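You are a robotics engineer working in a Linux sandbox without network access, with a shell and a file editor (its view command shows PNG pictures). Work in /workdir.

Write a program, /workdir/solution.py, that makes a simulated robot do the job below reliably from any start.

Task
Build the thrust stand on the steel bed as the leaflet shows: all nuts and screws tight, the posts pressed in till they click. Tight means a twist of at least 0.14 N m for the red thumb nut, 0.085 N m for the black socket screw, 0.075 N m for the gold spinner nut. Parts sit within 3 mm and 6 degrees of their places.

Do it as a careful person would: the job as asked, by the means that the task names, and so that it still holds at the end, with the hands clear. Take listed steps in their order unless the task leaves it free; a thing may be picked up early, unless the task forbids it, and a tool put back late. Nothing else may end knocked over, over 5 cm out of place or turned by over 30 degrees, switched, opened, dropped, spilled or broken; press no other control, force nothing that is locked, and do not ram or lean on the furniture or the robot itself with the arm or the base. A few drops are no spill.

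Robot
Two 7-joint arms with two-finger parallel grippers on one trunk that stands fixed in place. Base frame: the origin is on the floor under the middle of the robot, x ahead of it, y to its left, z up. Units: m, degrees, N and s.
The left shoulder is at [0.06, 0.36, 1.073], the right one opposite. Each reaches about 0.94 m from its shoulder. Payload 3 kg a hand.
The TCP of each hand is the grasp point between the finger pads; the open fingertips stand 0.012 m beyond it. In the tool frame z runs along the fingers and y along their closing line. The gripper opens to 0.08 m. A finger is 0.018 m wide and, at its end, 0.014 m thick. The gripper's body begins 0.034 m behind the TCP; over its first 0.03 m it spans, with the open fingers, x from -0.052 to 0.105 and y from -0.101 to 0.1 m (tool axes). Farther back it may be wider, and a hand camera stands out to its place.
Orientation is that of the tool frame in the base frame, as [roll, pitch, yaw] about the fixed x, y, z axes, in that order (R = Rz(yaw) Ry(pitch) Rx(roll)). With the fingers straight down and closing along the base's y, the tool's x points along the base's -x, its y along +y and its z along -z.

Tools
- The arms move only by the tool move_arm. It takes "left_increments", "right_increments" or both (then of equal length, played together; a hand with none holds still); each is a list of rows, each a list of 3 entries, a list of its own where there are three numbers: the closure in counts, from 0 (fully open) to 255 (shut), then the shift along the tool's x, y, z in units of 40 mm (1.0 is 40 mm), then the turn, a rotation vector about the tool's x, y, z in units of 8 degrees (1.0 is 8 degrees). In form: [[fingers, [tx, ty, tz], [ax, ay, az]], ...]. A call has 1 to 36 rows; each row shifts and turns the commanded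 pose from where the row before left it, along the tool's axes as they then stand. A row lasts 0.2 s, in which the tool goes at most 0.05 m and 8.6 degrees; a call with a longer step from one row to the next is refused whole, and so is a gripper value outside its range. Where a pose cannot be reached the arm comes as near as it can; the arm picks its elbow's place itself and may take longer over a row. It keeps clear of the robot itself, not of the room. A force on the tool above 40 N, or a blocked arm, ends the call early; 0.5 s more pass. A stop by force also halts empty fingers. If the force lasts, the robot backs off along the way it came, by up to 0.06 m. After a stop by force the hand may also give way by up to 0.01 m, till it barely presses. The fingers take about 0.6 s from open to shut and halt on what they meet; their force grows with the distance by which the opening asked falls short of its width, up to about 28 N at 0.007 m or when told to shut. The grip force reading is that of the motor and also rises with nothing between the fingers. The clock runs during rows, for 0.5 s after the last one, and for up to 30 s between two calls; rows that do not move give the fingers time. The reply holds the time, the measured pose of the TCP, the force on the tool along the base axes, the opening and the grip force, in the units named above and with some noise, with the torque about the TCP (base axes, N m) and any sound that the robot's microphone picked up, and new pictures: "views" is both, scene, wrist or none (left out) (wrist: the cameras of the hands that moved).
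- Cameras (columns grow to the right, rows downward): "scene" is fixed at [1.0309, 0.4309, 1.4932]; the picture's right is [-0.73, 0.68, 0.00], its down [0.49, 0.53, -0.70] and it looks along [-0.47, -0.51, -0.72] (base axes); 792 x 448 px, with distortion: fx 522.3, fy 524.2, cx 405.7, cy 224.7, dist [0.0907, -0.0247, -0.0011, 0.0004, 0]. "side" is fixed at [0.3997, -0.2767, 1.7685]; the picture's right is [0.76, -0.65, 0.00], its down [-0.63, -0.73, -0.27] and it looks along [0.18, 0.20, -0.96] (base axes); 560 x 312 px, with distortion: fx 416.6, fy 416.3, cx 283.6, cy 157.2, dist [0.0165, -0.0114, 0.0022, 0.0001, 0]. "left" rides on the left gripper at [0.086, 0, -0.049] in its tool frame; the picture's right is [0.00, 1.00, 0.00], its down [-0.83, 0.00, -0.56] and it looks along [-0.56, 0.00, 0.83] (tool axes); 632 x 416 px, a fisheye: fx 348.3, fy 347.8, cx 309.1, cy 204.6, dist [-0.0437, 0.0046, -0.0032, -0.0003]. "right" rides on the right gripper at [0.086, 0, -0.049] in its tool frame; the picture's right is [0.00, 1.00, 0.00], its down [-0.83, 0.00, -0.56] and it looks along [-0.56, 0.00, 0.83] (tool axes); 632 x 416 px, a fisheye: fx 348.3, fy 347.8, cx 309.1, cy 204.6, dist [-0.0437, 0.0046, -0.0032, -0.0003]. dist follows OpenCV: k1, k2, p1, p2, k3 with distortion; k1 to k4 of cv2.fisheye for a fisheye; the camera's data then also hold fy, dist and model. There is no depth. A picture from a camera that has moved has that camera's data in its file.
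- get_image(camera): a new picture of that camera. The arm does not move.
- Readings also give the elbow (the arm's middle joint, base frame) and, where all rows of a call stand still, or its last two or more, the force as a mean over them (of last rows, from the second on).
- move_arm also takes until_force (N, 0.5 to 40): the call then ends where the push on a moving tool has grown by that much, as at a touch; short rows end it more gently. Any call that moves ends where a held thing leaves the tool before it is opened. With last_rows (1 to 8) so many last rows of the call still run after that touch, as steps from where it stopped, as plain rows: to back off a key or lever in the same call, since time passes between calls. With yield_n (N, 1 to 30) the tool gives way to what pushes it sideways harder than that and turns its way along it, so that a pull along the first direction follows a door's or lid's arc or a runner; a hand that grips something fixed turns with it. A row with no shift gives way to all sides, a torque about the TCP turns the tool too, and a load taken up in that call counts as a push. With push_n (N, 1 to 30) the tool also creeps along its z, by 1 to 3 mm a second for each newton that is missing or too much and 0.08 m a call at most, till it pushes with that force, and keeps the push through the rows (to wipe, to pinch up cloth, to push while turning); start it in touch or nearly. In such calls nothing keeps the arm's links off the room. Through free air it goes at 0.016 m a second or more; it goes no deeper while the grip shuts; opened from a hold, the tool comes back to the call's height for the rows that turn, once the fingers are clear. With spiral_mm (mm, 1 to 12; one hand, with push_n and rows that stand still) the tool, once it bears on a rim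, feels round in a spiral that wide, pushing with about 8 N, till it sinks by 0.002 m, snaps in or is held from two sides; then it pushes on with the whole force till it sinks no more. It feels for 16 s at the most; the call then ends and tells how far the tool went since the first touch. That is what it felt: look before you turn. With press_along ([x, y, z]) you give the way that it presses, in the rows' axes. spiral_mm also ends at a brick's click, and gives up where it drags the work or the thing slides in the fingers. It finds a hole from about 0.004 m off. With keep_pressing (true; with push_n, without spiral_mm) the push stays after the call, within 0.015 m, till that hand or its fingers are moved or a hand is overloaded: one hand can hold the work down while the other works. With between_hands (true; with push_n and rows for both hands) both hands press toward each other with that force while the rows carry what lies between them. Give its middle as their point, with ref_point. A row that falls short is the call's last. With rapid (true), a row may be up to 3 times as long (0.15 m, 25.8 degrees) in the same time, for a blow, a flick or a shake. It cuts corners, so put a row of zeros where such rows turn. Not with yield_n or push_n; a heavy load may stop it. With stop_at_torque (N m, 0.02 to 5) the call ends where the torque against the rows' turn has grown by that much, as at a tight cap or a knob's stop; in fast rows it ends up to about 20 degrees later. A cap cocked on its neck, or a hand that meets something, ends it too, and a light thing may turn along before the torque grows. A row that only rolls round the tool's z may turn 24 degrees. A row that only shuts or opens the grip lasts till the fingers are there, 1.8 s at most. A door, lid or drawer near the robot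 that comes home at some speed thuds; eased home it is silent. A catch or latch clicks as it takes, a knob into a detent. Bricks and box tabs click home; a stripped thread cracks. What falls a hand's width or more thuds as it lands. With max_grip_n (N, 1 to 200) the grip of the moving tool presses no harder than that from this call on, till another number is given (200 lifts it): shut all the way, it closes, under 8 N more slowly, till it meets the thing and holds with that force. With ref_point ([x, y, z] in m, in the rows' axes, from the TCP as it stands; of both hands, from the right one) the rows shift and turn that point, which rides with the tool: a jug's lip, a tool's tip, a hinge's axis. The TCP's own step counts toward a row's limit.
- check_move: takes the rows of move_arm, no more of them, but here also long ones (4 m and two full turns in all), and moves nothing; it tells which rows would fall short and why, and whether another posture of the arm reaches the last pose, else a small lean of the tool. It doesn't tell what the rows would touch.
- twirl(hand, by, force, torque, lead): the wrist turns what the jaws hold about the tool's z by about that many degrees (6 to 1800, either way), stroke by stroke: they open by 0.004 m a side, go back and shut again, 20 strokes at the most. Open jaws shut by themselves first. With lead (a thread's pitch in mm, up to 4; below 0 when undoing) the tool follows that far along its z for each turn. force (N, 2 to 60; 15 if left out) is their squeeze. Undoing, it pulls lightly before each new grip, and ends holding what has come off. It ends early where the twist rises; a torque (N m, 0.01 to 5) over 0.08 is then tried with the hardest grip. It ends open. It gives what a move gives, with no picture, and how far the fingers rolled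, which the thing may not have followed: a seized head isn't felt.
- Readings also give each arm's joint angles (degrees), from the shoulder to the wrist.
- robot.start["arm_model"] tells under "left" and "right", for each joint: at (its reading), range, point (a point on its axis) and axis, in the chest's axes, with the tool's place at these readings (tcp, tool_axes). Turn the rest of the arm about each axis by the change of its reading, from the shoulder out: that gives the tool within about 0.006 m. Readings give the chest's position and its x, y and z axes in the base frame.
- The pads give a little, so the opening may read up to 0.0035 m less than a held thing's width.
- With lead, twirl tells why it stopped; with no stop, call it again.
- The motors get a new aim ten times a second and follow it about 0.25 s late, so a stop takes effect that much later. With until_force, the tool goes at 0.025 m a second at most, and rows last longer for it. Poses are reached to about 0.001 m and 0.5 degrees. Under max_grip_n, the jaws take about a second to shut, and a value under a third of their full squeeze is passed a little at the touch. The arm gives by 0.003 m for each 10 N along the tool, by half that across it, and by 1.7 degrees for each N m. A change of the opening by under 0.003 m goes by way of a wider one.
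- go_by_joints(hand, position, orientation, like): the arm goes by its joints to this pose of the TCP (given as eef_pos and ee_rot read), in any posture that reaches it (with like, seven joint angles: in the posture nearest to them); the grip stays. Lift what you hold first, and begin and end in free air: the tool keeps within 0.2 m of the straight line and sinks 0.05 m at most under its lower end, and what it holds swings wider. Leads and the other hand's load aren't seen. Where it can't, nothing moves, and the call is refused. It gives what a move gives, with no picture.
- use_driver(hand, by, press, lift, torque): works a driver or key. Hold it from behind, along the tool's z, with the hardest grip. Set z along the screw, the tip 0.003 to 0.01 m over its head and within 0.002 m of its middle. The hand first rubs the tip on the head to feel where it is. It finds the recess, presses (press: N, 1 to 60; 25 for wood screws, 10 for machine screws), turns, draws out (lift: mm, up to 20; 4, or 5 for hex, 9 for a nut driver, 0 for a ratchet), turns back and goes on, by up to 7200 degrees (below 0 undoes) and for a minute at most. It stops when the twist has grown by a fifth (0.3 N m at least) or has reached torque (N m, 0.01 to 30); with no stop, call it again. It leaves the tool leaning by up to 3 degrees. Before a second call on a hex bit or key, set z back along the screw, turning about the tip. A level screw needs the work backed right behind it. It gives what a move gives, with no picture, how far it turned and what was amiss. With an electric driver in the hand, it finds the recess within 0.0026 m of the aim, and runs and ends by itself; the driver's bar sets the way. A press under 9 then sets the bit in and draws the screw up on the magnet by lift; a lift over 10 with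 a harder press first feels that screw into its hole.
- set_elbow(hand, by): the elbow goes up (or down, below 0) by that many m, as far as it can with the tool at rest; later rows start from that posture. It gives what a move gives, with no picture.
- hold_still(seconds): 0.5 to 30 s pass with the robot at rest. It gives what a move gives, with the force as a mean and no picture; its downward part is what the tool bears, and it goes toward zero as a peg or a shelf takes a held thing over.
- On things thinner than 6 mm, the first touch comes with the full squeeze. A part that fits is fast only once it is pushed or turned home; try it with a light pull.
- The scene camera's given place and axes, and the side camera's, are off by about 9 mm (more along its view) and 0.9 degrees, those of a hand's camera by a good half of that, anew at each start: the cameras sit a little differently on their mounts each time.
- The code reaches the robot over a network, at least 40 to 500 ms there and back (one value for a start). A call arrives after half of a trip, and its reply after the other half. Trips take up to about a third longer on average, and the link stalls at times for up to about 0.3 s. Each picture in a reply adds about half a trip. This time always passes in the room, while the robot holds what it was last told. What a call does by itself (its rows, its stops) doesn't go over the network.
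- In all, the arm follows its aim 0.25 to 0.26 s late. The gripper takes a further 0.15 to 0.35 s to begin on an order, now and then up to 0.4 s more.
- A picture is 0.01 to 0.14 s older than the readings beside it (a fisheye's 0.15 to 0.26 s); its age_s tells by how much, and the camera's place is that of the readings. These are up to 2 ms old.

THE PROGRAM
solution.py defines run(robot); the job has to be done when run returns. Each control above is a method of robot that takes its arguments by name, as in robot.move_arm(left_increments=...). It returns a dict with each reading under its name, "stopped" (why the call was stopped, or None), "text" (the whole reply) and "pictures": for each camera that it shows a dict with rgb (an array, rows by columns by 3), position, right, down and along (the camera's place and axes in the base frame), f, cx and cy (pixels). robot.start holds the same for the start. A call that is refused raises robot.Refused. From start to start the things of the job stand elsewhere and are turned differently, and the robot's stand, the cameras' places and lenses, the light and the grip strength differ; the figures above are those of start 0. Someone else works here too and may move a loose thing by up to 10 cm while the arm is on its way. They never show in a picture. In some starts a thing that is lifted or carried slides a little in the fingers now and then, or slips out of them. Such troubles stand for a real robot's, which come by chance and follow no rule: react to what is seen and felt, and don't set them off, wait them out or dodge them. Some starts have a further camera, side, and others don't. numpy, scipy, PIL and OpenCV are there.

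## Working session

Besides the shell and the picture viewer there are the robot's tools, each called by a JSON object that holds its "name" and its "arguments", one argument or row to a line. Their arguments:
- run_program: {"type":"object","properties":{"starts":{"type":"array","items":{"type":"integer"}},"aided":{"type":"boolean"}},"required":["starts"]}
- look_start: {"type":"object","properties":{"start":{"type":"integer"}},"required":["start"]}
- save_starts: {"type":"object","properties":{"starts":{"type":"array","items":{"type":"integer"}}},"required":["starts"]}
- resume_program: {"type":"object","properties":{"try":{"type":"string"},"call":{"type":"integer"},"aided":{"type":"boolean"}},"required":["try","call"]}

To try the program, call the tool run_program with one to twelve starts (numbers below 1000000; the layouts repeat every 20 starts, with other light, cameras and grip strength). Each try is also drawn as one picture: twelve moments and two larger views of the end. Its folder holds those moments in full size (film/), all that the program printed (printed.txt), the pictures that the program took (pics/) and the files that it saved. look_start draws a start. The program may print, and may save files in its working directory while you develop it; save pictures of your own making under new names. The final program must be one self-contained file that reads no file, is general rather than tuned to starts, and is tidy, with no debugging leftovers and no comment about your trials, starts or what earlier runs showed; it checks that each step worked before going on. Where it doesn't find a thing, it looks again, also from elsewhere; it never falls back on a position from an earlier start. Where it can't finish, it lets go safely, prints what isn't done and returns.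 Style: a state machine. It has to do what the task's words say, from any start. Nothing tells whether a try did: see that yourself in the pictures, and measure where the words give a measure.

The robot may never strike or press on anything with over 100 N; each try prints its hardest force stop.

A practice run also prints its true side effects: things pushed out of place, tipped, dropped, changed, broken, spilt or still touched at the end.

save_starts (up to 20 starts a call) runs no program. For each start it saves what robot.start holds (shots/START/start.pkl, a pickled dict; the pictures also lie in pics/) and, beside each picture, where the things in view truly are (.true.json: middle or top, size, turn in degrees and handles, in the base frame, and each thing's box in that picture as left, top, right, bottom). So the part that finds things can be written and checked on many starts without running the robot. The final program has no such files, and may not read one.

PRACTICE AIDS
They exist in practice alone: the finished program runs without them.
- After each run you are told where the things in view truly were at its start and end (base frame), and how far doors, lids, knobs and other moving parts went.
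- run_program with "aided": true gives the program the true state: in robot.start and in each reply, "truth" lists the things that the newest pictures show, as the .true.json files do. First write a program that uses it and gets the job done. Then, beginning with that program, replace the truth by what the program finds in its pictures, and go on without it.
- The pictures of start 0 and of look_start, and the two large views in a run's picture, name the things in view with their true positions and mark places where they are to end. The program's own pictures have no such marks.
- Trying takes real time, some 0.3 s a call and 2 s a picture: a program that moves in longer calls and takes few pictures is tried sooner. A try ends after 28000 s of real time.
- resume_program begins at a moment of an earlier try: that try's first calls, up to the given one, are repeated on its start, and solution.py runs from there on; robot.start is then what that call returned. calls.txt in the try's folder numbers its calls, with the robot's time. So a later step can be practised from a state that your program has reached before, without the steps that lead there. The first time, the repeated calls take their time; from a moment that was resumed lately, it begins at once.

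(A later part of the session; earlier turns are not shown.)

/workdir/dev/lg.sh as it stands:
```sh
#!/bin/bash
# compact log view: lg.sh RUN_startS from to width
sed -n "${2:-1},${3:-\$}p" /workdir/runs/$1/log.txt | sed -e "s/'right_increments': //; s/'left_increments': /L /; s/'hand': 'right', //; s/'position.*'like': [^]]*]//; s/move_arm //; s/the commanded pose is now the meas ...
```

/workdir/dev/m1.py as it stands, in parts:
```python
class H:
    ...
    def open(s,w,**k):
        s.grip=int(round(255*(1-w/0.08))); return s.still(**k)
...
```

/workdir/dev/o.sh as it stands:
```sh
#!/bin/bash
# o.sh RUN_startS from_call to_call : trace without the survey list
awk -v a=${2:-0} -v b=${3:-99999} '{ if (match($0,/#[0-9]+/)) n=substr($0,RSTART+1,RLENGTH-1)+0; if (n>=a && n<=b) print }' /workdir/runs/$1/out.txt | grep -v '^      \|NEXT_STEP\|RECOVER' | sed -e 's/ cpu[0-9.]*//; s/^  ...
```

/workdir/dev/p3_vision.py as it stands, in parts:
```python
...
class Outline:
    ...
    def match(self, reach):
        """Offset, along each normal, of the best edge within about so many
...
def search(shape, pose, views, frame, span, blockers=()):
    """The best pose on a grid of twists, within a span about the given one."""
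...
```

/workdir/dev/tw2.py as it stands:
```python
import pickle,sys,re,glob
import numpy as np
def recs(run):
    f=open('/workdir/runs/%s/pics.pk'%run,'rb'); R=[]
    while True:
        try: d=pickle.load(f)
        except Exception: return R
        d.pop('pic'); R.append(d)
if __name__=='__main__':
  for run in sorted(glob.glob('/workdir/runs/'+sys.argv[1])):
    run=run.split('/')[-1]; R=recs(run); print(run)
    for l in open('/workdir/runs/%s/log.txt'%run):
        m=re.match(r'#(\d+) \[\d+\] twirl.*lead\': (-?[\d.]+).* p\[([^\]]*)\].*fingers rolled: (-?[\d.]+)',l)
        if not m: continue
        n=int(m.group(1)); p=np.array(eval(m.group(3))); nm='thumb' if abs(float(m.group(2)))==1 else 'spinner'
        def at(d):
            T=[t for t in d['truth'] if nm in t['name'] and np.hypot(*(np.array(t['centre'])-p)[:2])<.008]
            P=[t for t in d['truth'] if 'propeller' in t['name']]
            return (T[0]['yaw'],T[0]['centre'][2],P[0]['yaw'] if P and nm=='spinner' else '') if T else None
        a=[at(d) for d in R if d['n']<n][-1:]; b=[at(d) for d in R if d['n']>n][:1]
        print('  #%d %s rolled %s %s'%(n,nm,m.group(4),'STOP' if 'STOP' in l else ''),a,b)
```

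View /workdir/v/a.png

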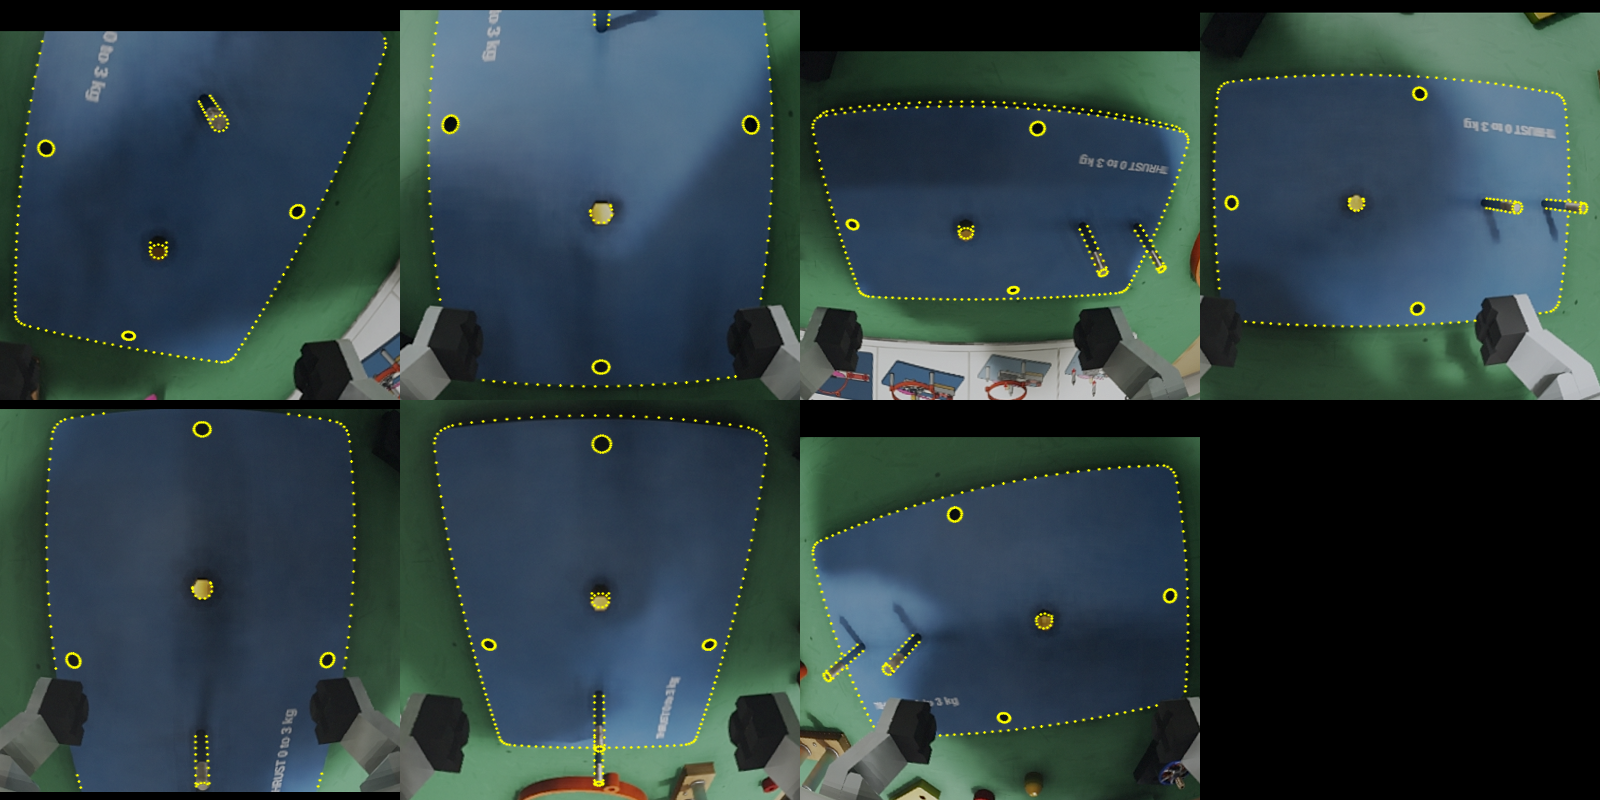

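```bash
cd /workdir/dev; ./o.sh 014_start4 466 545 | grep -v "settle\|grasp"; ./lg.sh 014_start4 532 538 200 | grep -v set_elbow; echo; ./o.sh 014_start13 696 830 | grep -v "settle\|grasp"
```

```text
#472 t1552 CHECK spinner nut sb0.0
#473 holder 0.82 (687.8,-274.6,820.8 y15.5 l1.2) rel (-0.0,-0.1,2.2 y105.0 l1.2) spinner err(-0.5,-0.6,-1.2) yaw0.0 tl0
#473 holder 0.81 (687.7,-274.5,821.2 y15.5 l0.6) rel (-0.1,-0.2,2.6 y105.0 l0.6) spinner err(-0.3,-0.4,-0.8) yaw0.0 tl0
#473 t1552 TWIRL spinner nut sb0.0
#485 t1627 CHECK spinner nut sb0.0
#486 holder 0.83 (687.8,-274.6,819.5 y15.5 l0.5) rel (-0.1,-0.1,0.9 y105.0 l0.5) spinner err(-0.3,-0.5,0.5) yaw0.0 tl0
#486 holder 0.83 (687.9,-274.6,820.2 y15.5 l2.9) rel (-0.1,0.0,1.6 y105.0 l2.9) spinner err(0.0,-0.0,1.2) yaw0.0 tl0
#486 t1627 TWIRL spinner nut sb0.0
#498 t1664 CHECK spinner nut sb0.0
#499 holder 0.81 (688.0,-274.6,820.2 y15.5 l0.2) rel (-0.0,0.1,1.6 y105.0 l0.2) spinner err(-0.0,-0.6,1.2) yaw0.0 tl0
#499 holder 0.81 (688.0,-274.6,820.2 y15.5 l0.0) rel (-0.0,0.1,1.6 y105.0 l0.0) spinner err(-0.0,-0.6,1.2) yaw0.0 tl0
#499 t1665 TWIRL spinner nut sb0.0
#509 t1690 CHECK spinner nut sb0.0
#510 holder 0.81 (687.9,-274.5,820.3 y15.5 l1.2) rel (-0.1,0.0,1.7 y105.0 l1.2) spinner err(-0.3,-0.5,1.3) yaw0.0 tl0
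#510 holder 0.81 (687.9,-274.5,820.3 y15.5 l1.2) rel (-0.1,0.0,1.7 y105.0 l1.2) spinner err(-0.3,-0.5,1.3) yaw0.0 tl0
!! #510 Trouble the spinner nut is not right down
#511 t1692 CHECK spinner nut sb1.0
#512 holder 0.75 (687.9,-274.6,819.9 y15.5 l1.2) rel (-0.1,0.0,1.3 y105.0 l1.2) spinner err(-0.3,-0.5,0.8) yaw0.0 tl0
#512 holder 0.74 (687.8,-274.6,820.9 y15.5 l2.4) rel (-0.0,-0.1,2.3 y105.0 l2.4) spinner err(-0.6,-0.7,1.8) yaw0.0 tl0
#512 t1692 TWIRL spinner nut sb1.0
#521 t1716 CHECK spinner nut sb1.0
#522 holder 0.78 (687.9,-274.6,820.1 y15.5 l1.1) rel (-0.0,0.0,1.5 y105.0 l1.1) spinner err(-0.3,-0.6,1.1) yaw0.0 tl0
#522 holder 0.78 (687.9,-274.6,820.1 y15.5 l1.2) rel (-0.0,0.0,1.5 y105.0 l1.2) spinner err(-0.3,-0.6,1.1) yaw0.0 tl0
#522 t1717 GRIP post sb0.0
#524 holder 0.73 (590.5,-54.8,746.4 y90.1 l0.6) rel  post err(0.2,-0.0,0.4) yaw0.0 tl0
#531 in hand 0.74 moved(-0.3,-0.5,0.3) turned 3.2 post err(-0.3,0.0,-0.1) yaw0.0 tl0
#531 t1733 CARRY post sb0.0
#534 in hand 0.83 moved(0.2,-0.1,0.2) turned 0.1 post err(-0.2,1.0,1.2) yaw0.0 tl4
#534 t1740 SET_IN post sb0.0
!! #537 Trouble the post touched something too early
#538 t1745 CARRY post sb1.0
#541 in hand 0.48 moved(-2.8,2.5,-21.8) turned 6.0 post err(-1.1,0.6,12.5) yaw0.0 tl2
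#544 in hand 0.69 moved(4.0,-2.9,-15.1) turned 6.7 post err(2.3,-0.7,-2.0) yaw0.0 tl8
#532 {25 rows g255} t1738.6 p[0.6909,-0.3548,0.8949] r[179.8,-3.2,135.7] F[0.3,-0.1,-0.3] w0.0123 gf40.4  
#533 {2 rows g255} t1739.5 p[0.6906,-0.356,0.8342] r[179.8,-3.2,135.4] F[-1.0,-0.3,-0.1] w0.0123 gf40.5  
#534 {1 rows g255,views: wrist} t1740.3 p[0.6905,-0.3558,0.8343] r[179.8,-3.2,135.4] F[-0.2,0.1,0.7] w0.0123 gf39.6  
#535 {1 rows g255} t1741.5 p[0.6905,-0.3558,0.8343] r[179.8,-3.2,135.4] F[-0.6,0.1,-0.5] w0.0123 gf39.9  
#536 {9 rows g255,until_force: 3.0} t1742.8 p[0.6922,-0.357,0.8273] r[179.9,-3.1,135.3] F[1.9,-3.3,-3.2] w0.0039 gf39.6 STOP stopped in row 4: TOUCH| stopped in row 4: TOUCH; the commanded pose now li
#537 {7 rows g255,until_force: 3.0} t1743.8 p[0.6923,-0.358,0.8275] r[179.8,-3.1,135.3] F[1.7,-3.2,0.5] w0.0039 gf40.2 STOP stopped in row 2: TOUCH
#538 {3 rows g255} t1745.0 p[0.6911,-0.3547,0.8769] r[179.8,-3.2,135.5] F[-0.3,0.0,-0.5] w0.0045 gf39.9  heard: pop

#700 t2457 CHECK spinner nut sb0.0
#701 holder 0.68 (586.2,-174.2,821.1 y-14.5 l4.2) rel (0.1,0.1,2.7 y75.0 l4.2) spinner err(0.0,-0.3,0.1) yaw0.0 tl0
#701 holder 0.70 (586.5,-174.2,821.2 y-14.5 l3.2) rel (0.1,0.3,2.8 y75.0 l3.2) spinner err(0.1,-0.2,0.2) yaw0.0 tl0
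#701 t2458 TWIRL spinner nut sb0.0
#713 t2543 CHECK spinner nut sb0.0
#714 holder 0.79 (585.8,-174.3,821.1 y-14.6 l2.0) rel (-0.1,0.1,2.7 y75.0 l2.0) spinner err(-0.5,-0.0,2.1) yaw0.0 tl0
#714 holder 0.79 (585.8,-174.3,821.1 y-14.6 l2.0) rel (-0.1,0.1,2.7 y75.0 l2.0) spinner err(-0.5,-0.0,2.1) yaw0.0 tl0
#714 t2544 TWIRL spinner nut sb0.0
#725 t2608 CHECK spinner nut sb2.0
#726 holder 0.73 (586.0,-174.3,819.9 y-14.6 l1.6) rel (-0.0,0.3,1.5 y75.0 l1.6) spinner err(0.2,-0.5,0.9) yaw0.0 tl0
#726 holder 0.73 (585.9,-174.4,820.2 y-14.6 l1.9) rel (0.1,0.2,1.7 y75.0 l1.9) spinner err(0.2,-0.6,1.2) yaw0.0 tl0
#726 t2609 GRIP post sb0.0
#729 holder 0.84 (490.4,45.5,745.5 y90.0 l0.4) rel  post err(0.2,0.7,-0.5) yaw0.0 tl0
#740 in hand 0.76 moved(-0.0,-0.2,0.4) turned 0.4 post err(0.2,0.7,-1.3) yaw0.0 tl0
#740 t2632 CARRY post sb0.0
#744 in hand 0.75 moved(-0.2,-0.1,0.2) turned 0.3 post err(0.5,0.5,-0.7) yaw0.0 tl1
#744 t2640 SET_IN post sb0.0
#752 t2653 CHECK post sb0.0
#753 holder 0.70 (586.7,-253.3,742.1 y75.8 l0.1) rel (0.0,-0.0,0.7 y165.0 l0.1) post err(-0.3,0.7,0.1) yaw0.0 tl0
#753 t2654 GRIP post sb0.0
#756 holder 0.75 (490.0,91.8,745.5 y90.1 l0.9) rel  post err(-0.1,1.1,-0.5) yaw0.0 tl0
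#760 holder 0.79 (490.1,91.7,744.7 y90.1 l0.2) rel  post err(0.0,1.6,-1.3) yaw0.0 tl0
#769 in hand 0.74 moved(-0.2,-1.4,-9.4) turned 1.5 post err(0.4,1.3,-0.8) yaw0.0 tl0
#769 t2682 CARRY post sb0.0
#773 in hand 0.88 moved(-0.2,0.1,0.2) turned 0.0 post err(0.5,0.5,-0.8) yaw0.0 tl1
#773 t2689 SET_IN post sb0.0
#784 t2706 CHECK post sb0.0
#785 holder 0.82 (654.0,-134.1,743.1 y60.8 l0.5) rel (0.3,0.4,1.6 y150.0 l0.5) post err(-0.3,-0.4,1.1) yaw0.0 tl0
!! #785 Trouble the post is not right down
#786 t2709 CHECK post sb1.0
#787 holder 0.81 (653.8,-134.1,743.4 y60.8 l0.7) rel (0.2,0.2,1.9 y150.0 l0.7) post err(-0.5,-0.5,1.4) yaw0.0 tl0
#787 t2710 PRESS post sb1.0
#796 t2729 CHECK post sb1.0
#797 holder 0.81 (653.9,-134.0,743.4 y60.8 l1.0) rel (0.1,0.3,2.0 y150.0 l1.0) post err(-0.3,-0.6,1.4) yaw0.0 tl0
!! #797 Trouble the post is not right down
#798 t2732 CHECK post sb2.0
#799 holder 0.80 (653.8,-134.0,742.2 y60.8 l0.4) rel (0.1,0.2,0.7 y150.0 l0.4) post err(-0.1,-0.2,0.2) yaw0.0 tl0
#799 t2733 PRESS post sb2.0
#811 t2757 CHECK post sb2.0
#812 holder 0.85 (654.1,-134.0,743.6 y60.8 l1.0) rel (0.2,0.5,2.2 y150.0 l1.0) post err(-0.2,-0.6,1.6) yaw0.0 tl0
!! #812 Trouble the post is not right down
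#813 t2760 CHECK post sb3.0
#814 holder 0.80 (653.9,-134.0,743.7 y60.8 l1.1) rel (0.2,0.3,2.3 y150.0 l1.1) post err(-0.4,-0.7,1.7) yaw0.0 tl0
#814 t2761 PRESS post sb3.0
#826 t2785 CHECK post sb3.0
#827 holder 0.82 (653.8,-134.0,742.0 y60.8 l0.2) rel (0.1,0.2,0.5 y150.0 l0.2) post err(-0.1,0.1,-0.0) yaw0.0 tl0
#827 t2786 GRIP post sb0.0
#830 holder 0.77 (490.1,134.6,746.0 y90.0 l0.4) rel  post err(0.0,-0.1,-0.0) yaw0.0 tl0
```

```bash
cd /workdir/dev; ./o.sh 014_start4 544 580 | grep -v "settle\|grasp"; ./lg.sh 014_start4 524 531 170 | grep -v set_elbow;./lg.sh 014_start4 539 575 190 | grep -v set_elbow; echo; ./o.sh 014_start17 55 85 | grep -v "settle\|grasp"; ./lg.sh 014_start17 62 80 190 | grep -v set_elbow
```

```text
#544 in hand 0.69 moved(4.0,-2.9,-15.1) turned 6.7 post err(2.3,-0.7,-2.0) yaw0.0 tl8
#547 in hand 0.81 moved(-0.1,-0.4,0.1) turned 0.3 post err(1.5,-1.5,-2.9) yaw0.0 tl2
#547 t1756 SET_IN post sb1.0
#557 t1769 CHECK post sb1.0
#558 holder 0.81 (688.1,-353.5,742.5 y8.0 l0.2) rel (0.3,-0.0,0.9 y97.5 l0.2) post err(0.9,-0.5,0.5) yaw0.0 tl0
#558 t1770 GRIP post sb0.0
#560 holder 0.71 (590.4,-10.2,745.9 y90.1 l0.3) rel  post err(0.6,-0.1,-0.1) yaw0.0 tl0
#570 in hand 0.61 moved(0.8,0.4,-0.0) turned 0.8 post err(1.1,0.7,-0.1) yaw0.0 tl0
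#570 t1789 CARRY post sb0.0
#573 in hand 0.73 moved(-0.4,-0.0,-0.3) turned 2.0 post err(0.8,-0.7,-0.7) yaw0.0 tl1
#573 t1795 SET_IN post sb0.0
#524 {1 rows g163,views: wrist} t1720.6 p[0.589,-0.0543,0.8658] r[-180.0,0.0,-128.4] F[-0.1,-0.7,0.2] w0.0291 gf0.1  
#525 {4 rows g163} t1722.3 p[0.5894,-0.0538,0.8671] r[-179.9,0.8,-135.0] F[-0.5,-0.4,0.0] w0.0291 gf0.0  
#526 {12 rows g163,until_force: 3.0} t1725.3 p[0.5908,-0.0539,0.8225] r[-179.9,0.8,-135.0] F[-0.3,-0.2,-0.9] w0.0291 gf0.1  
#527 {1 rows g163} t1726.1 p[0.59,-0.0549,0.8227] r[-180.0,0.3,-135.0] F[-0.6,-1.2,0.6] w0.0291 gf0.0  
#528 {7 rows g163,until_force: 3.0} t1728.1 p[0.591,-0.0541,0.7972] r[-179.9,0.3,-135.0] F[-1.0,0.3,0.5] w0.0291 gf0.2  
#529 {1 rows g255} t1729.2 p[0.591,-0.0541,0.7972] r[-179.9,0.3,-135.0] F[-0.5,-0.2,-0.8] w0.0123 gf39.7  
#530 {10 rows g255,until_force: 14} t1731.8 p[0.5898,-0.0556,0.8424] r[-179.9,0.3,-135.0] F[0.6,0.1,0.1] w0.0123 gf40.3  
#531 {1 rows g255,views: wrist} t1732.6 p[0.5899,-0.0556,0.8424] r[-179.9,0.3,-135.0] F[-0.6,-0.6,0.3] w0.0123 gf40.0  
#539 {5 rows g255} t1746.5 p[0.6902,-0.3553,0.8946] r[179.8,-3.7,135.5] F[0.3,-0.5,0.5] w0.0045 gf39.9  
#540 {2 rows g255} t1747.5 p[0.6906,-0.3559,0.8345] r[179.8,-3.7,135.4] F[0.0,0.0,0.4] w0.0045 gf40.0  
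#541 {1 rows g255,views: wrist} t1748.3 p[0.6905,-0.3557,0.8344] r[179.8,-3.7,135.5] F[0.3,0.5,0.4] w0.0045 gf39.5  
#542 {7 rows g255} t1750.6 p[0.6906,-0.3552,0.9167] r[179.8,2.6,142.8] F[0.2,-0.1,-0.5] w0.0045 gf40.0  
#543 {2 rows g255} t1751.8 p[0.6894,-0.3551,0.8574] r[179.8,2.6,142.8] F[0.4,0.1,-0.4] w0.0045 gf40.1  
#544 {1 rows g255,views: wrist} t1752.5 p[0.6894,-0.3553,0.8575] r[179.7,2.6,142.8] F[-0.1,0.6,-0.5] w0.0045 gf40.0  
#545 {6 rows g255} t1754.7 p[0.691,-0.3557,0.9315] r[180.0,-4.2,143.3] F[0.2,0.4,-0.1] w0.0045 gf40.2  
#546 {2 rows g255} t1755.7 p[0.6916,-0.3539,0.8735] r[180.0,-4.2,143.3] F[-0.2,0.0,0.3] w0.0045 gf40.1  
#547 {1 rows g255,views: wrist} t1756.4 p[0.6916,-0.354,0.8734] r[180.0,-4.2,143.3] F[-0.1,-0.4,-0.4] w0.0045 gf40.3  
#548 {1 rows g255} t1757.6 p[0.6916,-0.354,0.8735] r[180.0,-4.2,143.3] F[-0.3,-0.2,-1.0] w0.0045 gf40.1  
#549 {9 rows g255,until_force: 3.0} t1759.9 p[0.6913,-0.3551,0.8398] r[179.6,-4.2,142.8] F[1.2,1.5,-0.5] w0.0045 gf40.3  
#550 {1 rows g255} t1760.7 p[0.6907,-0.3558,0.841] r[179.5,-4.2,142.8] F[-0.7,0.7,-0.8] w0.0045 gf39.9  
#551 {1 rows g255} t1761.5 p[0.6914,-0.3549,0.8394] r[-179.9,-4.3,143.3] F[-0.1,0.3,-0.6] w0.0045 gf39.7  
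#552 {1 rows g255} t1762.3 p[0.6914,-0.355,0.8394] r[179.5,-4.2,142.8] F[0.0,0.3,0.0] w0.0045 gf39.7  
#553 {1 rows g255} t1763.0 p[0.6908,-0.3543,0.8405] r[179.6,-4.2,142.8] F[0.3,0.0,-0.1] w0.0045 gf40.0  
#554 {6 rows g255,until_force: 3.0} t1764.8 p[0.6904,-0.3541,0.8284] r[179.6,-4.2,142.8] F[0.4,0.1,0.9] w0.0045 gf40.2  
#555 {4 rows g255,push_n: 20,} t1766.2 p[0.6924,-0.3568,0.8273] r[179.6,-4.2,143.0] F[-1.1,-4.6,19.8] w0.0045 gf40.1  heard: snap
#556 {1 rows g163} t1767.8 p[0.6922,-0.357,0.8272] r[179.6,-4.2,143.0] F[0.4,0.5,0.2] w0.0286 gf0.1  
#557 {3 rows g163} t1768.9 p[0.6908,-0.3538,0.8752] r[179.6,-4.2,143.0] F[0.8,-0.6,-0.6] w0.0286 gf0.0  
#558 {1 rows g163,views: wrist} t1769.7 p[0.691,-0.3538,0.8753] r[179.6,-4.2,143.0] F[-0.5,0.1,0.0] w0.0286 gf0.0  
#559 {15 rows g163} t1773.6 p[0.5896,-0.0079,0.8689] r[-180.0,-0.4,-149.6] F[0.2,-0.5,0.4] w0.0286 gf0.1  
#560 {1 rows g163,views: wrist} t1774.3 p[0.5899,-0.0084,0.8689] r[179.9,-0.4,-149.7] F[-0.2,0.0,0.0] w0.0286 gf0.1  
#561 {1 rows g163} t1775.4 p[0.5899,-0.0084,0.869] r[179.9,-0.4,-149.7] F[0.5,0.3,0.3] w0.0286 gf0.0  
#562 {12 rows g163,until_force: 3.0} t1778.4 p[0.5888,-0.0101,0.823] r[179.9,-0.4,-149.7] F[0.3,0.3,0.7] w0.0286 gf0.1  
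#563 {1 rows g163} t1779.2 p[0.59,-0.0103,0.8229] r[179.9,-0.4,-149.7] F[0.3,0.2,0.6] w0.0286 gf0.1  
#564 {1 rows g163} t1780.7 p[0.5918,-0.0103,0.8219] r[179.9,-0.4,-150.2] F[-0.2,0.8,-0.2] w0.0286 gf0.1  
#565 {1 rows g163} t1782.2 p[0.5898,-0.0104,0.8216] r[179.9,-0.4,-150.2] F[0.3,-0.1,-0.2] w0.0286 gf0.0  
#566 {1 rows g163} t1783.0 p[0.5907,-0.0098,0.8218] r[179.8,0.1,-149.7] F[-0.6,-0.9,0.5] w0.0286 gf0.2  
#567 {7 rows g163,until_force: 3.0} t1785.0 p[0.5906,-0.0097,0.7971] r[179.8,0.1,-149.7] F[-0.7,-0.2,-0.9] w0.0286 gf0.0  
#568 {1 rows g255} t1786.1 p[0.5907,-0.0097,0.797] r[179.8,0.1,-149.7] F[0.6,1.1,0.1] w0.0123 gf40.0  
#569 {10 rows g255,until_force: 14} t1788.7 p[0.5907,-0.0096,0.8422] r[179.8,0.1,-149.7] F[0.2,0.4,0.1] w0.0123 gf39.8  
#570 {1 rows g255,views: wrist} t1789.4 p[0.5905,-0.0096,0.842] r[179.8,0.1,-149.7] F[-0.2,-0.2,-0.8] w0.0123 gf39.9  
#571 {15 rows g255} t1793.6 p[0.7556,-0.2338,0.851] r[-179.9,-1.0,-179.5] F[0.8,0.1,-0.7] w0.0123 gf40.1  
#572 {1 rows g255} t1794.3 p[0.7551,-0.2344,0.8365] r[-179.9,-0.9,-179.5] F[-0.1,-1.1,-0.2] w0.0123 gf40.2  
#573 {1 rows g255,views: wrist} t1795.1 p[0.7548,-0.2346,0.8357] r[-179.9,-1.0,-179.5] F[0.4,0.1,-0.1] w0.0123 gf39.8  
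#574 {1 rows g255} t1796.2 p[0.7545,-0.2349,0.8355] r[-179.9,0.9,-179.5] F[0.3,-0.5,0.2] w0.0123 gf40.4  
#575 {8 rows g255,until_force: 3.0} t1798.4 p[0.755,-0.2346,0.8035] r[-179.9,0.9,-179.5] F[0.1,0.4,-0.4] w0.0123 gf39.8  

#57 in hand 0.70 moved(2.7,-0.9,-1.3) turned 2.2 block err(2.2,-0.3,-1.5) yaw-0.3 tl0
#57 t139 CARRY spacer sb0.0
#59 in hand 0.85 moved(-1.4,-0.0,1.1) turned 1.7 block err(0.7,-0.4,-0.7) yaw-0.3 tl2
#59 t144 SET_IN spacer sb0.0
#70 in hand 0.76 moved(0.2,0.0,0.2) turned 0.1 block err(0.3,-0.1,-1.0) yaw-0.1 tl1
!! #70 Trouble the spacer did not go in
#71 t160 CARRY spacer sb1.0
#73 in hand 0.89 moved(0.0,-0.1,-0.1) turned 0.1 block err(1.2,0.1,-1.2) yaw-0.2 tl1
#73 t163 SET_IN spacer sb1.0
#80 t177 CHECK spacer sb1.0
#81 holder 0.50 (588.1,-119.1,749.8 y90.2 l0.2) rel (-0.7,0.2,0.0 y-179.8 l0.2) block err(0.1,-0.0,-0.2) yaw0.2 tl0
#81 t178 GRIP load cell sb0.0
#62 {1 rows g255} t148.7 p[0.5876,-0.1204,0.8189] r[-179.9,-0.3,179.7] F[-0.2,0.7,-0.5] w0.0708 gf25.5  
#63 {1 rows g255} t149.6 p[0.5873,-0.1201,0.8194] r[179.9,-0.8,-179.8] F[0.0,0.0,-1.2] w0.0708 gf25.8  
#64 {1 rows g255} t150.5 p[0.5876,-0.1203,0.8203] r[-179.9,-0.3,-179.8] F[-0.4,0.9,-1.3] w0.0708 gf25.8  
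#65 {1 rows g255} t151.3 p[0.5878,-0.1191,0.8196] r[179.9,-0.8,179.7] F[0.6,0.0,-1.2] w0.0708 gf25.6  
#66 {26 rows g255,until_force: 3.0} t153.5 p[0.5877,-0.1191,0.8085] r[179.9,-0.8,179.7] F[1.2,0.3,-1.6] w0.0708 gf26.3 STOP stopped in row 8: TOUCH
#67 {20 rows g255,until_force: 3.0} t155.4 p[0.5877,-0.1194,0.8019] r[-179.9,-0.7,179.8] F[1.1,0.0,-1.5] w0.0708 gf26.7 STOP stopped in row 6: TOUCH
#68 {16 rows g255,until_force: 3.0} t156.6 p[0.5877,-0.119,0.8012] r[-179.9,-0.7,179.8] F[0.5,-0.2,-1.3] w0.0708 gf26.2 STOP stopped in row 3: TOUCH
#69 {4 rows g255,push_n: 6,} t158.0 p[0.5876,-0.1192,0.7907] r[-179.8,-0.7,179.8] F[1.6,-0.5,-2.6] w0.0708 gf26.2  
#70 {1 rows g255,views: wrist} t158.9 p[0.5876,-0.1192,0.7909] r[-179.9,-0.7,179.8] F[0.8,-0.1,-2.3] w0.0708 gf25.5  
#71 {3 rows g255} t160.5 p[0.5875,-0.1202,0.8407] r[-179.8,-0.7,179.8] F[-0.4,-0.1,-1.5] w0.0708 gf26.2  
#72 {4 rows g255} t162.0 p[0.5864,-0.1188,0.8519] r[-179.9,-0.7,179.8] F[0.5,0.0,-1.7] w0.0708 gf25.7  
#73 {1 rows g255,views: wrist} t162.8 p[0.5865,-0.1188,0.8518] r[-179.9,-0.7,179.8] F[-0.3,0.7,-1.9] w0.0708 gf26.0  
#74 {1 rows g255} t164.1 p[0.5865,-0.1188,0.8518] r[-179.9,-0.7,179.8] F[-0.8,-0.5,-1.7] w0.0708 gf26.0  
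#75 {8 rows g255,until_force: 3.0} t166.4 p[0.5857,-0.1188,0.8202] r[-179.9,-0.7,179.8] F[1.1,0.6,-1.8] w0.0708 gf25.8  
#76 {1 rows g255} t167.3 p[0.5871,-0.1195,0.8205] r[-179.9,-0.7,-179.7] F[0.6,-0.4,-1.5] w0.0708 gf26.0  
#77 {26 rows g255,until_force: 3.0} t173.2 p[0.5883,-0.1192,0.7703] r[-179.9,-0.7,-179.7] F[0.4,-1.0,-1.0] w0.0708 gf26.2 STOP stopped in row 26: TOUCH
#78 {2 rows g255,until_force: 3.0} t174.4 p[0.5883,-0.1192,0.7703] r[-179.9,-0.7,-179.7] F[0.6,0.6,0.8] w0.0708 gf26.0 STOP stopped in row 2: TOUCH
#79 {1 rows g0} t175.4 p[0.5883,-0.1192,0.7703] r[-179.9,-0.7,-179.7] F[-0.2,0.5,0.3] w0.0800 gf0.0  
#80 {4 rows g0} t176.9 p[0.5881,-0.1199,0.8309] r[-179.9,-0.6,-179.7] F[-1.1,0.2,0.0] w0.0800 gf0.0  
```

```bash
cd /workdir/dev; cat > hs.sh <<'E'
#!/bin/bash
# sounds of runs
for d in /workdir/runs/$1; do echo $(basename $d); python3 - $d <<'P'
import re,sys
st={}
for l in open(sys.argv[1]+'/out.txt'):
    m=re.match(r'#(\d+) t\d+ cpu\d+ (\w+) (.*) sb',l)
    if m: st[int(m.group(1))]=m.group(2)+' '+m.group(3)
for l in open(sys.argv[1]+'/log.txt'):
    m=re.search(r'heard: ([^|\n]*)',l)
    if m:
        n=int(re.match(r'#(\d+)',l).group(1)); s=st[max(k for k in st if k<n)]
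        kind='spiral' if 'spiral_mm' in l else 'push' if 'push_n' in l else 'guard' if 'until_force' in l else l.split()[2]
        print('  #%d %s %s p%s: %s'%(n,s,kind,re.search(r' p(\[[^\]]*\])',l).group(1).replace(' ',''),m.group(1)))
P
done
E
chmod +x hs.sh; ./hs.sh '014*'; ls ../runs
```

```text
014_start11
  #481 SET_IN post spiral p[0.5369,-0.2546,0.7928]: snap 
  #504 SET_IN post push p[0.6051,-0.1357,0.7923]: snap
  #531 SET_IN post spiral p[0.4691,-0.1361,0.7934]: snap 
  #554 SET_IN guard ring guard p[0.5007,-0.1138,0.828]: pop, pop 
  #555 SET_IN guard ring guard p[0.5003,-0.1132,0.819]: pop 
  #557 SET_IN guard ring push p[0.5006,-0.114,0.819]: snap, snap
  #568 PRESS guard ring guard p[0.6059,-0.1349,0.8345]: pop 
  #578 PRESS guard ring guard p[0.469,-0.1357,0.8345]: snap 
  #588 PRESS guard ring guard p[0.5372,-0.2539,0.8345]: snap 
014_start13
  #750 SET_IN post spiral p[0.587,-0.2522,0.7938]: snap 
  #782 SET_IN post push p[0.6558,-0.1314,0.8009]: snap
  #794 PRESS post move_arm p[0.6524,-0.1355,0.8601]: pop
  #807 PRESS post guard p[0.6548,-0.134,0.8305]: snap 
  #852 SET_IN post spiral p[0.5179,-0.1356,0.793]: snap 
  #875 SET_IN guard ring push p[0.5511,-0.1128,0.8204]: pop
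  #886 PRESS guard ring guard p[0.6545,-0.1344,0.8343]: snap 
  #887 PRESS guard ring guard p[0.655,-0.1343,0.8343]: pop 
  #906 PRESS guard ring guard p[0.5877,-0.253,0.8345]: snap 
014_start17
014_start4
  #536 SET_IN post guard p[0.6922,-0.357,0.8273]: snap 
  #538 RECOVER post move_arm p[0.6911,-0.3547,0.8769]: pop
  #555 SET_IN post push p[0.6924,-0.3568,0.8273]: snap
  #580 SET_IN post guard p[0.7558,-0.2345,0.7932]: snap 
  #609 SET_IN post spiral p[0.6199,-0.2359,0.7922]: snap 
  #633 SET_IN guard ring guard p[0.6516,-0.2131,0.8208]: pop 
  #634 SET_IN guard ring guard p[0.6519,-0.213,0.8208]: pop, pop 
  #635 SET_IN guard ring push p[0.652,-0.2131,0.8208]: snap
  #646 PRESS guard ring guard p[0.7567,-0.235,0.8343]: snap 
  #662 PRESS guard ring guard p[0.6885,-0.3535,0.8346]: snap 
002_start11
003_start11
004_start11
005_start11
006_start11
007_start11
008_start11
009_start11
010_start0
010_start1
010_start2
010_start3
010_start4
010_start5
011_start11
011_start111
011_start31
011_start51
011_start71
011_start91
012_start1
012_start11
012_start2
012_start3
013_start0
013_start10
013_start13
013_start17
013_start18
013_start5
013_start6
013_start9
014_start11
014_start13
014_start17
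014_start4
```

```bash
cd /workdir/dev; mkdir -p old/v14; cp p[0-9]*.py old/v14/; cat ed.py; grep -h "use_driver.*STOP the twist\|twirl.*STOP" ../runs/014_*/log.txt | sed 's/.* F\[/F[/' | cut -c1-70 | head -40; for d in ../runs/01[034]_*; do echo -n "$(basename $d):$(grep -m1 'until_force.: 14' $d/log.txt | sed 's/.*gf//' | cut -c1-4) "; done; grep -h "4 rows g255.*push_n" ../runs/014_start11/log.txt | head -3 | cut -c1-900
```

```text
def sub(f,a,b,n=1):
    s=open(f).read(); assert s.count(a)==n,(f,a,s.count(a))
    open(f,'w').write(s.replace(a,b))
def between(f,a,b,new):
    s=open(f).read(); i=s.index(a); j=s.index(b,i); assert s.count(a)==1,(f,a)
    open(f,'w').write(s[:i]+new+s[j:])
F[-0.2, -0.6, 0.6] M[0.01, 0.01, -0.02] w0.0308 gf0.0 STOP the twist a
F[0.6, 0.1, 0.2] M[0.02, -0.03, 0.02] w0.0298 gf0.2 STOP the twist at 
F[1.3, 0.0, 0.5] M[0.0, 0.0, 0.02] w0.0309 gf0.1 STOP the twist at the
F[0.7, -0.4, 0.0] M[-0.01, -0.01, -0.01] w0.0297 gf0.1 STOP the twist 
F[0.8, 0.7, -0.7] M[-0.07, 0.0, -0.04] w0.0227 gf33.7 STOP the twist h
F[-0.6, -0.2, 1.9] M[-0.06, 0.07, -0.04] w0.0227 gf33.9 STOP the twist
F[0.4, 0.0, 0.0] M[0.03, 0.01, 0.01] w0.0245 gf0.0 STOP the twist at t
F[-0.4, 0.4, -0.6] M[0.0, 0.02, -0.01] w0.0247 gf0.0 STOP the twist at
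F[0.5, -0.3, -0.4] M[-0.01, -0.01, 0.02] w0.0308 gf0.0 STOP the twist 
F[0.5, 0.0, -0.3] M[0.01, 0.0, 0.03] w0.0300 gf0.1 STOP the twist at t
F[0.3, -0.2, 0.3] M[0.01, -0.04, 0.01] w0.0310 gf0.0 STOP the twist at
F[-0.4, -0.1, 0.2] M[0.01, 0.03, -0.02] w0.0308 gf0.1 STOP the twist a
F[-0.2, -0.1, 0.1] M[0.0, 0.0, 0.01] w0.0308 gf0.1 STOP the twist at t
F[0.1, 0.3, 1.1] M[-0.08, -0.01, -0.04] w0.0227 gf22.3 STOP the twist 
F[-0.3, -0.8, 0.9] M[-0.11, -0.01, -0.04] w0.0227 gf23.0 STOP the twis
F[-0.1, -0.4, -0.1] M[0.0, 0.0, 0.01] w0.0252 gf0.0 STOP the twist at 
F[0.4, -0.5, -0.1] M[0.03, -0.01, -0.01] w0.0243 gf0.1 STOP the twist 
F[1.8, -0.3, 0.2] M[-0.02, 0.0, -0.01] w0.0307 gf0.1 STOP the twist at
F[0.5, 0.6, -0.3] M[0.02, -0.01, -0.01] w0.0310 gf0.1 STOP the twist a
F[-1.0, -0.3, 0.1] M[0.03, -0.02, -0.04] w0.0308 gf0.1 STOP the twist 
F[-0.2, -0.2, 0.1] M[-0.01, -0.02, 0.02] w0.0310 gf0.1 STOP the twist 
F[-0.2, 0.3, 0.4] M[0.04, 0.03, -0.02] w0.0226 gf25.5 STOP the twist h
F[0.2, -1.2, 0.6] M[0.02, 0.02, 0.0] w0.0226 gf25.5 STOP the twist has
F[0.1, 0.2, 0.7] M[-0.02, 0.0, 0.0] w0.0307 gf0.0 STOP the twist at th
F[-0.2, -0.3, 1.0] M[0.0, -0.03, 0.03] w0.0299 gf0.0 STOP the twist at
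F[-0.3, -0.9, 0.4] M[0.0, 0.02, 0.01] w0.0312 gf0.0 STOP the twist at 
F[-0.5, -0.5, 0.0] M[-0.01, 0.01, 0.0] w0.0310 gf0.0 STOP the twist at
F[-0.2, 0.2, 1.0] M[-0.12, -0.03, -0.02] w0.0226 gf39.9 STOP the twist
F[0.4, -0.9, -0.9] M[0.02, -0.11, -0.01] w0.0226 gf39.9 STOP the twist
F[0.2, 1.0, -0.5] M[0.02, -0.03, 0.0] w0.0250 gf0.0 STOP the twist at 
F[-0.2, 0.3, -0.3] M[-0.01, 0.0, 0.04] w0.0248 gf0.0 STOP the twist at
F[0.2, -0.4, 0.2] M[-0.03, 0.01, 0.01] w0.0250 gf0.0 STOP the twist at
010_start0: 010_start1: 010_start2: 010_start3: 010_start4: 010_start5: 013_start0: 013_start10: 013_start13: 013_start17: 013_start18: 013_start5: 013_start6: 013_start9: 014_start11:33.7 014_start13:22.5 014_start17:26.0 014_start4:39.0 #86 [232] move_arm {'right_increments': '4 rows g255', 'push_n': 7, 'press_along': [-0.16504760586067768, 0.00516415573709908, 0.9862720817782393], 'spiral_mm': 3} q[24, 29, 3, 130, 25, 18, 93] t176.5 p[0.5388, -0.1208, 0.7773] r[-179.8, -9.9, 90.3] F[0.3, 0.7, -1.7] M[0.0, 0.02, 0.01] w0.0238 gf33.6 STOP stopped in row 4 (right hand): it sank and bears again, or is held from two sides; the commanded pose is now the measured one the right tool went since the first touch: [-0.0002, -0.0002, -0.0319] | stopped in row 4 (right hand): it sank and bears again, or is held from two sides; the commanded pose is now the measured one
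#115 [287] move_arm {'right_increments': '4 rows g255', 'push_n': 7, 'press_along': [0.00523596383141958, -0.001745304441368924, 0.9999847691815926], 'spiral_mm': 3} q[24, 27, 5, 127, -5, 27, 40] t221.3 p[0.5381, -0.0932, 0.8036] r[-179.7, -0.2, 172.4] F[0.6, 1.0, 0.0] M[0.0, -0.01, 0.02] w0.0194 gf33.7 STOP stopped in row 4 (right hand): it sank and bears again, or is held from two sides; the commanded pose is now the measured one the right tool went since the first touch: [-0.0006, 0.0001, -0.0043] | stopped in row 4 (right hand): it sank and bears again, or is held from two sides; the commanded pose is now the measured one
#186 [622] move_arm {'right_increments': '4 rows g255', 'push_n': 7, 'press_along': [-0.08715574274765818, -0.0017386868645370389, 0.996193180800838], 'spiral_mm': 3} q[24, 31, 9, 118, -8, 36, 8] t485.7 p[0.5372, -0.0454, 0.8033] r[179.9, -4.4, -149.8] F[1.3, 0.7, -0.4] M[0.0, 0.01, -0.02] w0.0189 gf33.9 STOP stopped in row 4 (right hand): it sank and bears again, or is held from two sides; the commanded pose is now the measured one the right tool went since the first touch: [-0.0001, -0.001, -0.0046] | stopped in row 4 (right hand): it sank and bears again, or is held from two sides; the commanded pose is now the measured one
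```

```bash
cd /workdir/dev; python3 - <<'E'
from tw2 import *
for run,a in (('014_start13',753),('014_start11',534),('014_start4',610)):
    print(run)
    for d in recs(run):
        if d['n']>=a and d['tag'].startswith(('check','inspect')):
            print(d['n'],d['tag'],[(t['centre'][0],t['centre'][1],t['foot_top_z'],t['tilt']) for t in d['truth'] if ('post' in t['name'] or 'ring' in t['name']) and t['centre'][1]<-0.1])
E
Q=1 ./lg.sh 014_start13 780 796 230 | grep -v set_elbow | sed 's/ q\[[^]]*\]//'; Q=1 ./lg.sh 014_start13 805 809 230 | grep -v set_elbow | sed 's/ q\[[^]]*\]//'
```

```text
014_start13
753 check post [(0.587, -0.254, [0.743, 0.818], 0)]
785 check post [(0.654, -0.134, [0.743, 0.818], 0), (0.587, -0.254, [0.743, 0.818], 0)]
787 check post [(0.654, -0.134, [0.743, 0.818], 0), (0.587, -0.254, [0.743, 0.818], 0)]
797 check post [(0.654, -0.134, [0.742, 0.818], 0), (0.587, -0.254, [0.743, 0.818], 0)]
799 check post [(0.654, -0.134, [0.742, 0.818], 0), (0.587, -0.254, [0.743, 0.818], 0)]
812 check post [(0.654, -0.134, [0.743, 0.818], 0), (0.587, -0.254, [0.743, 0.818], 0)]
814 check post [(0.654, -0.134, [0.743, 0.818], 0), (0.587, -0.254, [0.743, 0.818], 0)]
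827 check post [(0.654, -0.134, [0.743, 0.818], 0), (0.587, -0.254, [0.743, 0.818], 0)]
855 check post [(0.517, -0.136, [0.743, 0.818], 0), (0.654, -0.134, [0.743, 0.818], 0), (0.587, -0.254, [0.743, 0.818], 0)]
878 check guard ring [(0.591, -0.171, [0.806, 0.822], 0), (0.517, -0.136, [0.743, 0.818], 0), (0.654, -0.134, [0.742, 0.818], 0), (0.587, -0.254, [0.743, 0.818], 0)]
911 check guard ring [(0.592, -0.171, [0.806, 0.822], 0), (0.517, -0.136, [0.743, 0.818], 0), (0.654, -0.134, [0.743, 0.818], 0), (0.587, -0.254, [0.743, 0.818], 0)]
913 inspect guard ring [(0.592, -0.171, [0.806, 0.822], 0), (0.517, -0.136, [0.743, 0.818], 0), (0.654, -0.134, [0.743, 0.818], 0), (0.587, -0.254, [0.743, 0.818], 0)]
915 inspect guard ring [(0.592, -0.171, [0.806, 0.822], 0), (0.517, -0.136, [0.743, 0.818], 0), (0.654, -0.134, [0.743, 0.818], 0), (0.587, -0.254, [0.743, 0.818], 0)]
014_start11
534 check post [(0.468, -0.136, [0.743, 0.818], 0), (0.605, -0.136, [0.743, 0.818], 0), (0.537, -0.254, [0.743, 0.818], 0)]
560 check guard ring [(0.542, -0.172, [0.806, 0.822], 0), (0.468, -0.136, [0.743, 0.818], 0), (0.605, -0.136, [0.743, 0.818], 0), (0.537, -0.254, [0.742, 0.818], 0)]
593 check guard ring [(0.542, -0.172, [0.806, 0.822], 0), (0.468, -0.136, [0.743, 0.818], 0), (0.605, -0.136, [0.743, 0.818], 0), (0.537, -0.254, [0.743, 0.818], 0)]
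595 inspect guard ring [(0.542, -0.172, [0.806, 0.822], 0), (0.468, -0.136, [0.743, 0.818], 0), (0.605, -0.136, [0.743, 0.818], 0), (0.537, -0.254, [0.743, 0.818], 0)]
597 inspect guard ring [(0.542, -0.172, [0.806, 0.822], 0), (0.468, -0.136, [0.743, 0.818], 0), (0.605, -0.136, [0.743, 0.818], 0), (0.537, -0.254, [0.743, 0.818], 0)]
014_start4
612 check post [(0.618, -0.235, [0.743, 0.818], 0), (0.755, -0.234, [0.743, 0.818], 0), (0.687, -0.353, [0.743, 0.818], 0)]
638 check guard ring [(0.687, -0.281, [0.806, 0.822], 0), (0.618, -0.235, [0.743, 0.818], 0), (0.755, -0.234, [0.742, 0.818], 0), (0.687, -0.353, [0.742, 0.818], 0)]
667 check guard ring [(0.687, -0.281, [0.806, 0.822], 0), (0.618, -0.235, [0.743, 0.818], 0), (0.755, -0.234, [0.743, 0.818], 0), (0.687, -0.353, [0.743, 0.818], 0)]
669 inspect guard ring [(0.687, -0.281, [0.806, 0.822], 0), (0.618, -0.235, [0.743, 0.818], 0), (0.755, -0.234, [0.743, 0.818], 0), (0.687, -0.353, [0.743, 0.818], 0)]
671 inspect guard ring [(0.687, -0.281, [0.806, 0.822], 0), (0.618, -0.235, [0.743, 0.818], 0), (0.755, -0.234, [0.743, 0.818], 0), (0.687, -0.353, [0.743, 0.818], 0)]
#780 {6 rows g255,until_force: 3.0} t2699.2 p[0.6557,-0.1323,0.8071] r[-179.9,1.6,-126.8] F[-0.3,0.4,-0.2] M[-0.05,0.06,0.02] w0.0122 gf23.0 STOP stopped in row 5: TOUCH
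#781 {3 rows g255,until_force: 3.0} t2700.5 p[0.6556,-0.1323,0.807] r[-179.9,1.6,-126.8] F[0.0,-0.1,0.3] M[0.0,0.02,0.01] w0.0122 gf22.4 STOP stopped in row 2: TOUCH
#782 {4 rows g255,push_n: 20,} t2702.1 p[0.6558,-0.1314,0.8009] r[-179.8,1.8,-126.8] F[-5.4,-1.7,18.3] M[-0.04,0.12,0.0] w0.0121 gf23.0  heard: snap
#783 {1 rows g163} t2704.3 p[0.6557,-0.1315,0.8008] r[-179.8,1.8,-126.8] F[0.0,0.3,-0.1] M[0.0,-0.01,0.02] w0.0293 gf0.1  
#784 {4 rows g163} t2705.9 p[0.6555,-0.1334,0.8507] r[179.9,1.3,-126.9] F[0.0,-1.0,-0.7] M[-0.03,-0.01,0.02] w0.0293 gf0.1  
#785 {1 rows g163,views: wrist} t2706.9 p[0.6555,-0.1331,0.8509] r[179.9,1.3,-126.8] F[-0.1,0.5,-0.9] M[-0.03,-0.03,0.02] w0.0293 gf0.0  
#786 {3 rows g163} t2708.6 p[0.6565,-0.1334,0.9006] r[179.9,1.3,-126.8] F[0.8,-0.3,-0.1] M[0.01,0.03,-0.01] w0.0293 gf0.2  
#787 {1 rows g163,views: wrist} t2709.7 p[0.6566,-0.1335,0.9008] r[179.9,1.3,-126.8] F[-0.1,-0.5,0.0] M[0.02,0.02,0.03] w0.0293 gf0.0  
#788 {5 rows g255} t2712.3 p[0.6536,-0.1339,0.8586] r[-179.9,0.4,-120.0] F[-0.2,-0.1,-0.9] M[-0.01,-0.02,0.0] w0.0000 gf17.0  
#789 {2 rows g255,until_force: 3.0} t2713.5 p[0.6536,-0.1338,0.8637] r[-179.9,0.4,-120.0] F[-0.1,0.3,0.1] M[0.01,0.0,0.0] w0.0000 gf16.8  
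#790 {1 rows g255} t2714.5 p[0.6532,-0.1346,0.8625] r[-179.8,-0.1,-120.0] F[0.4,-0.1,-0.2] M[0.0,0.02,0.01] w0.0000 gf17.0  
#791 {7 rows g255,until_force: 3.0} t2716.7 p[0.6527,-0.1351,0.8361] r[-179.8,-0.1,-120.0] F[0.1,0.4,-0.2] M[0.0,0.01,-0.01] w0.0000 gf16.9  
#792 {21 rows g255,until_force: 25.0} t2721.5 p[0.6537,-0.1342,0.8303] r[-179.7,0.0,-120.0] F[-0.6,0.9,3.0] M[0.0,-0.04,-0.01] w0.0000 gf17.4 STOP stopped in row 20: TOUCH
#793 {16 rows g255,until_force: 25.0} t2724.8 p[0.6537,-0.1344,0.8303] r[-180.0,0.1,-120.0] F[-0.2,-0.5,3.1] M[0.03,0.01,0.01] w0.0000 gf16.8 STOP stopped in row 13: TOUCH
#794 {2 rows g255} t2726.0 p[0.6524,-0.1355,0.8601] r[-180.0,0.2,-120.0] F[0.8,-0.1,0.2] M[-0.03,0.01,0.0] w0.0000 gf16.8  heard: pop
#795 {4 rows g0} t2728.3 p[0.649,-0.1412,0.872] r[-179.9,-0.3,-120.0] F[0.3,0.6,0.0] M[-0.01,0.04,0.02] w0.0800 gf0.1  
#796 {1 rows g0,views: wrist} t2729.3 p[0.6489,-0.141,0.8719] r[-179.9,-0.3,-120.0] F[-0.1,0.0,0.2] M[0.02,-0.01,0.0] w0.0800 gf0.1  
#805 {1 rows g255} t2741.9 p[0.6544,-0.1344,0.8605] r[-179.7,-0.1,-120.0] F[-0.2,-0.8,0.0] M[0.01,0.0,0.01] w0.0000 gf18.1  
#806 {7 rows g255,until_force: 3.0} t2744.2 p[0.6543,-0.1345,0.8362] r[-179.8,-0.1,-120.0] F[-0.1,0.4,0.2] M[-0.01,-0.03,0.0] w0.0000 gf18.0  
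#807 {21 rows g255,until_force: 25.0} t2748.8 p[0.6548,-0.134,0.8305] r[-180.0,0.0,-120.0] F[-2.2,-0.4,3.7] M[-0.02,-0.02,0.0] w0.0000 gf18.0 STOP stopped in row 19: TOUCH| stopped in row 19: TOUCH; the c
#808 {14 rows g255,until_force: 25.0} t2752.7 p[0.6549,-0.1342,0.8305] r[-179.7,0.3,-120.0] F[-0.1,-0.7,3.4] M[-0.02,-0.02,0.02] w0.0000 gf17.4 STOP stopped in row 14: TOUCH
#809 {2 rows g255} t2753.9 p[0.655,-0.1351,0.8598] r[-179.9,0.1,-120.0] F[0.3,0.7,-0.7] M[-0.01,-0.01,0.03] w0.0000 gf18.3  
```

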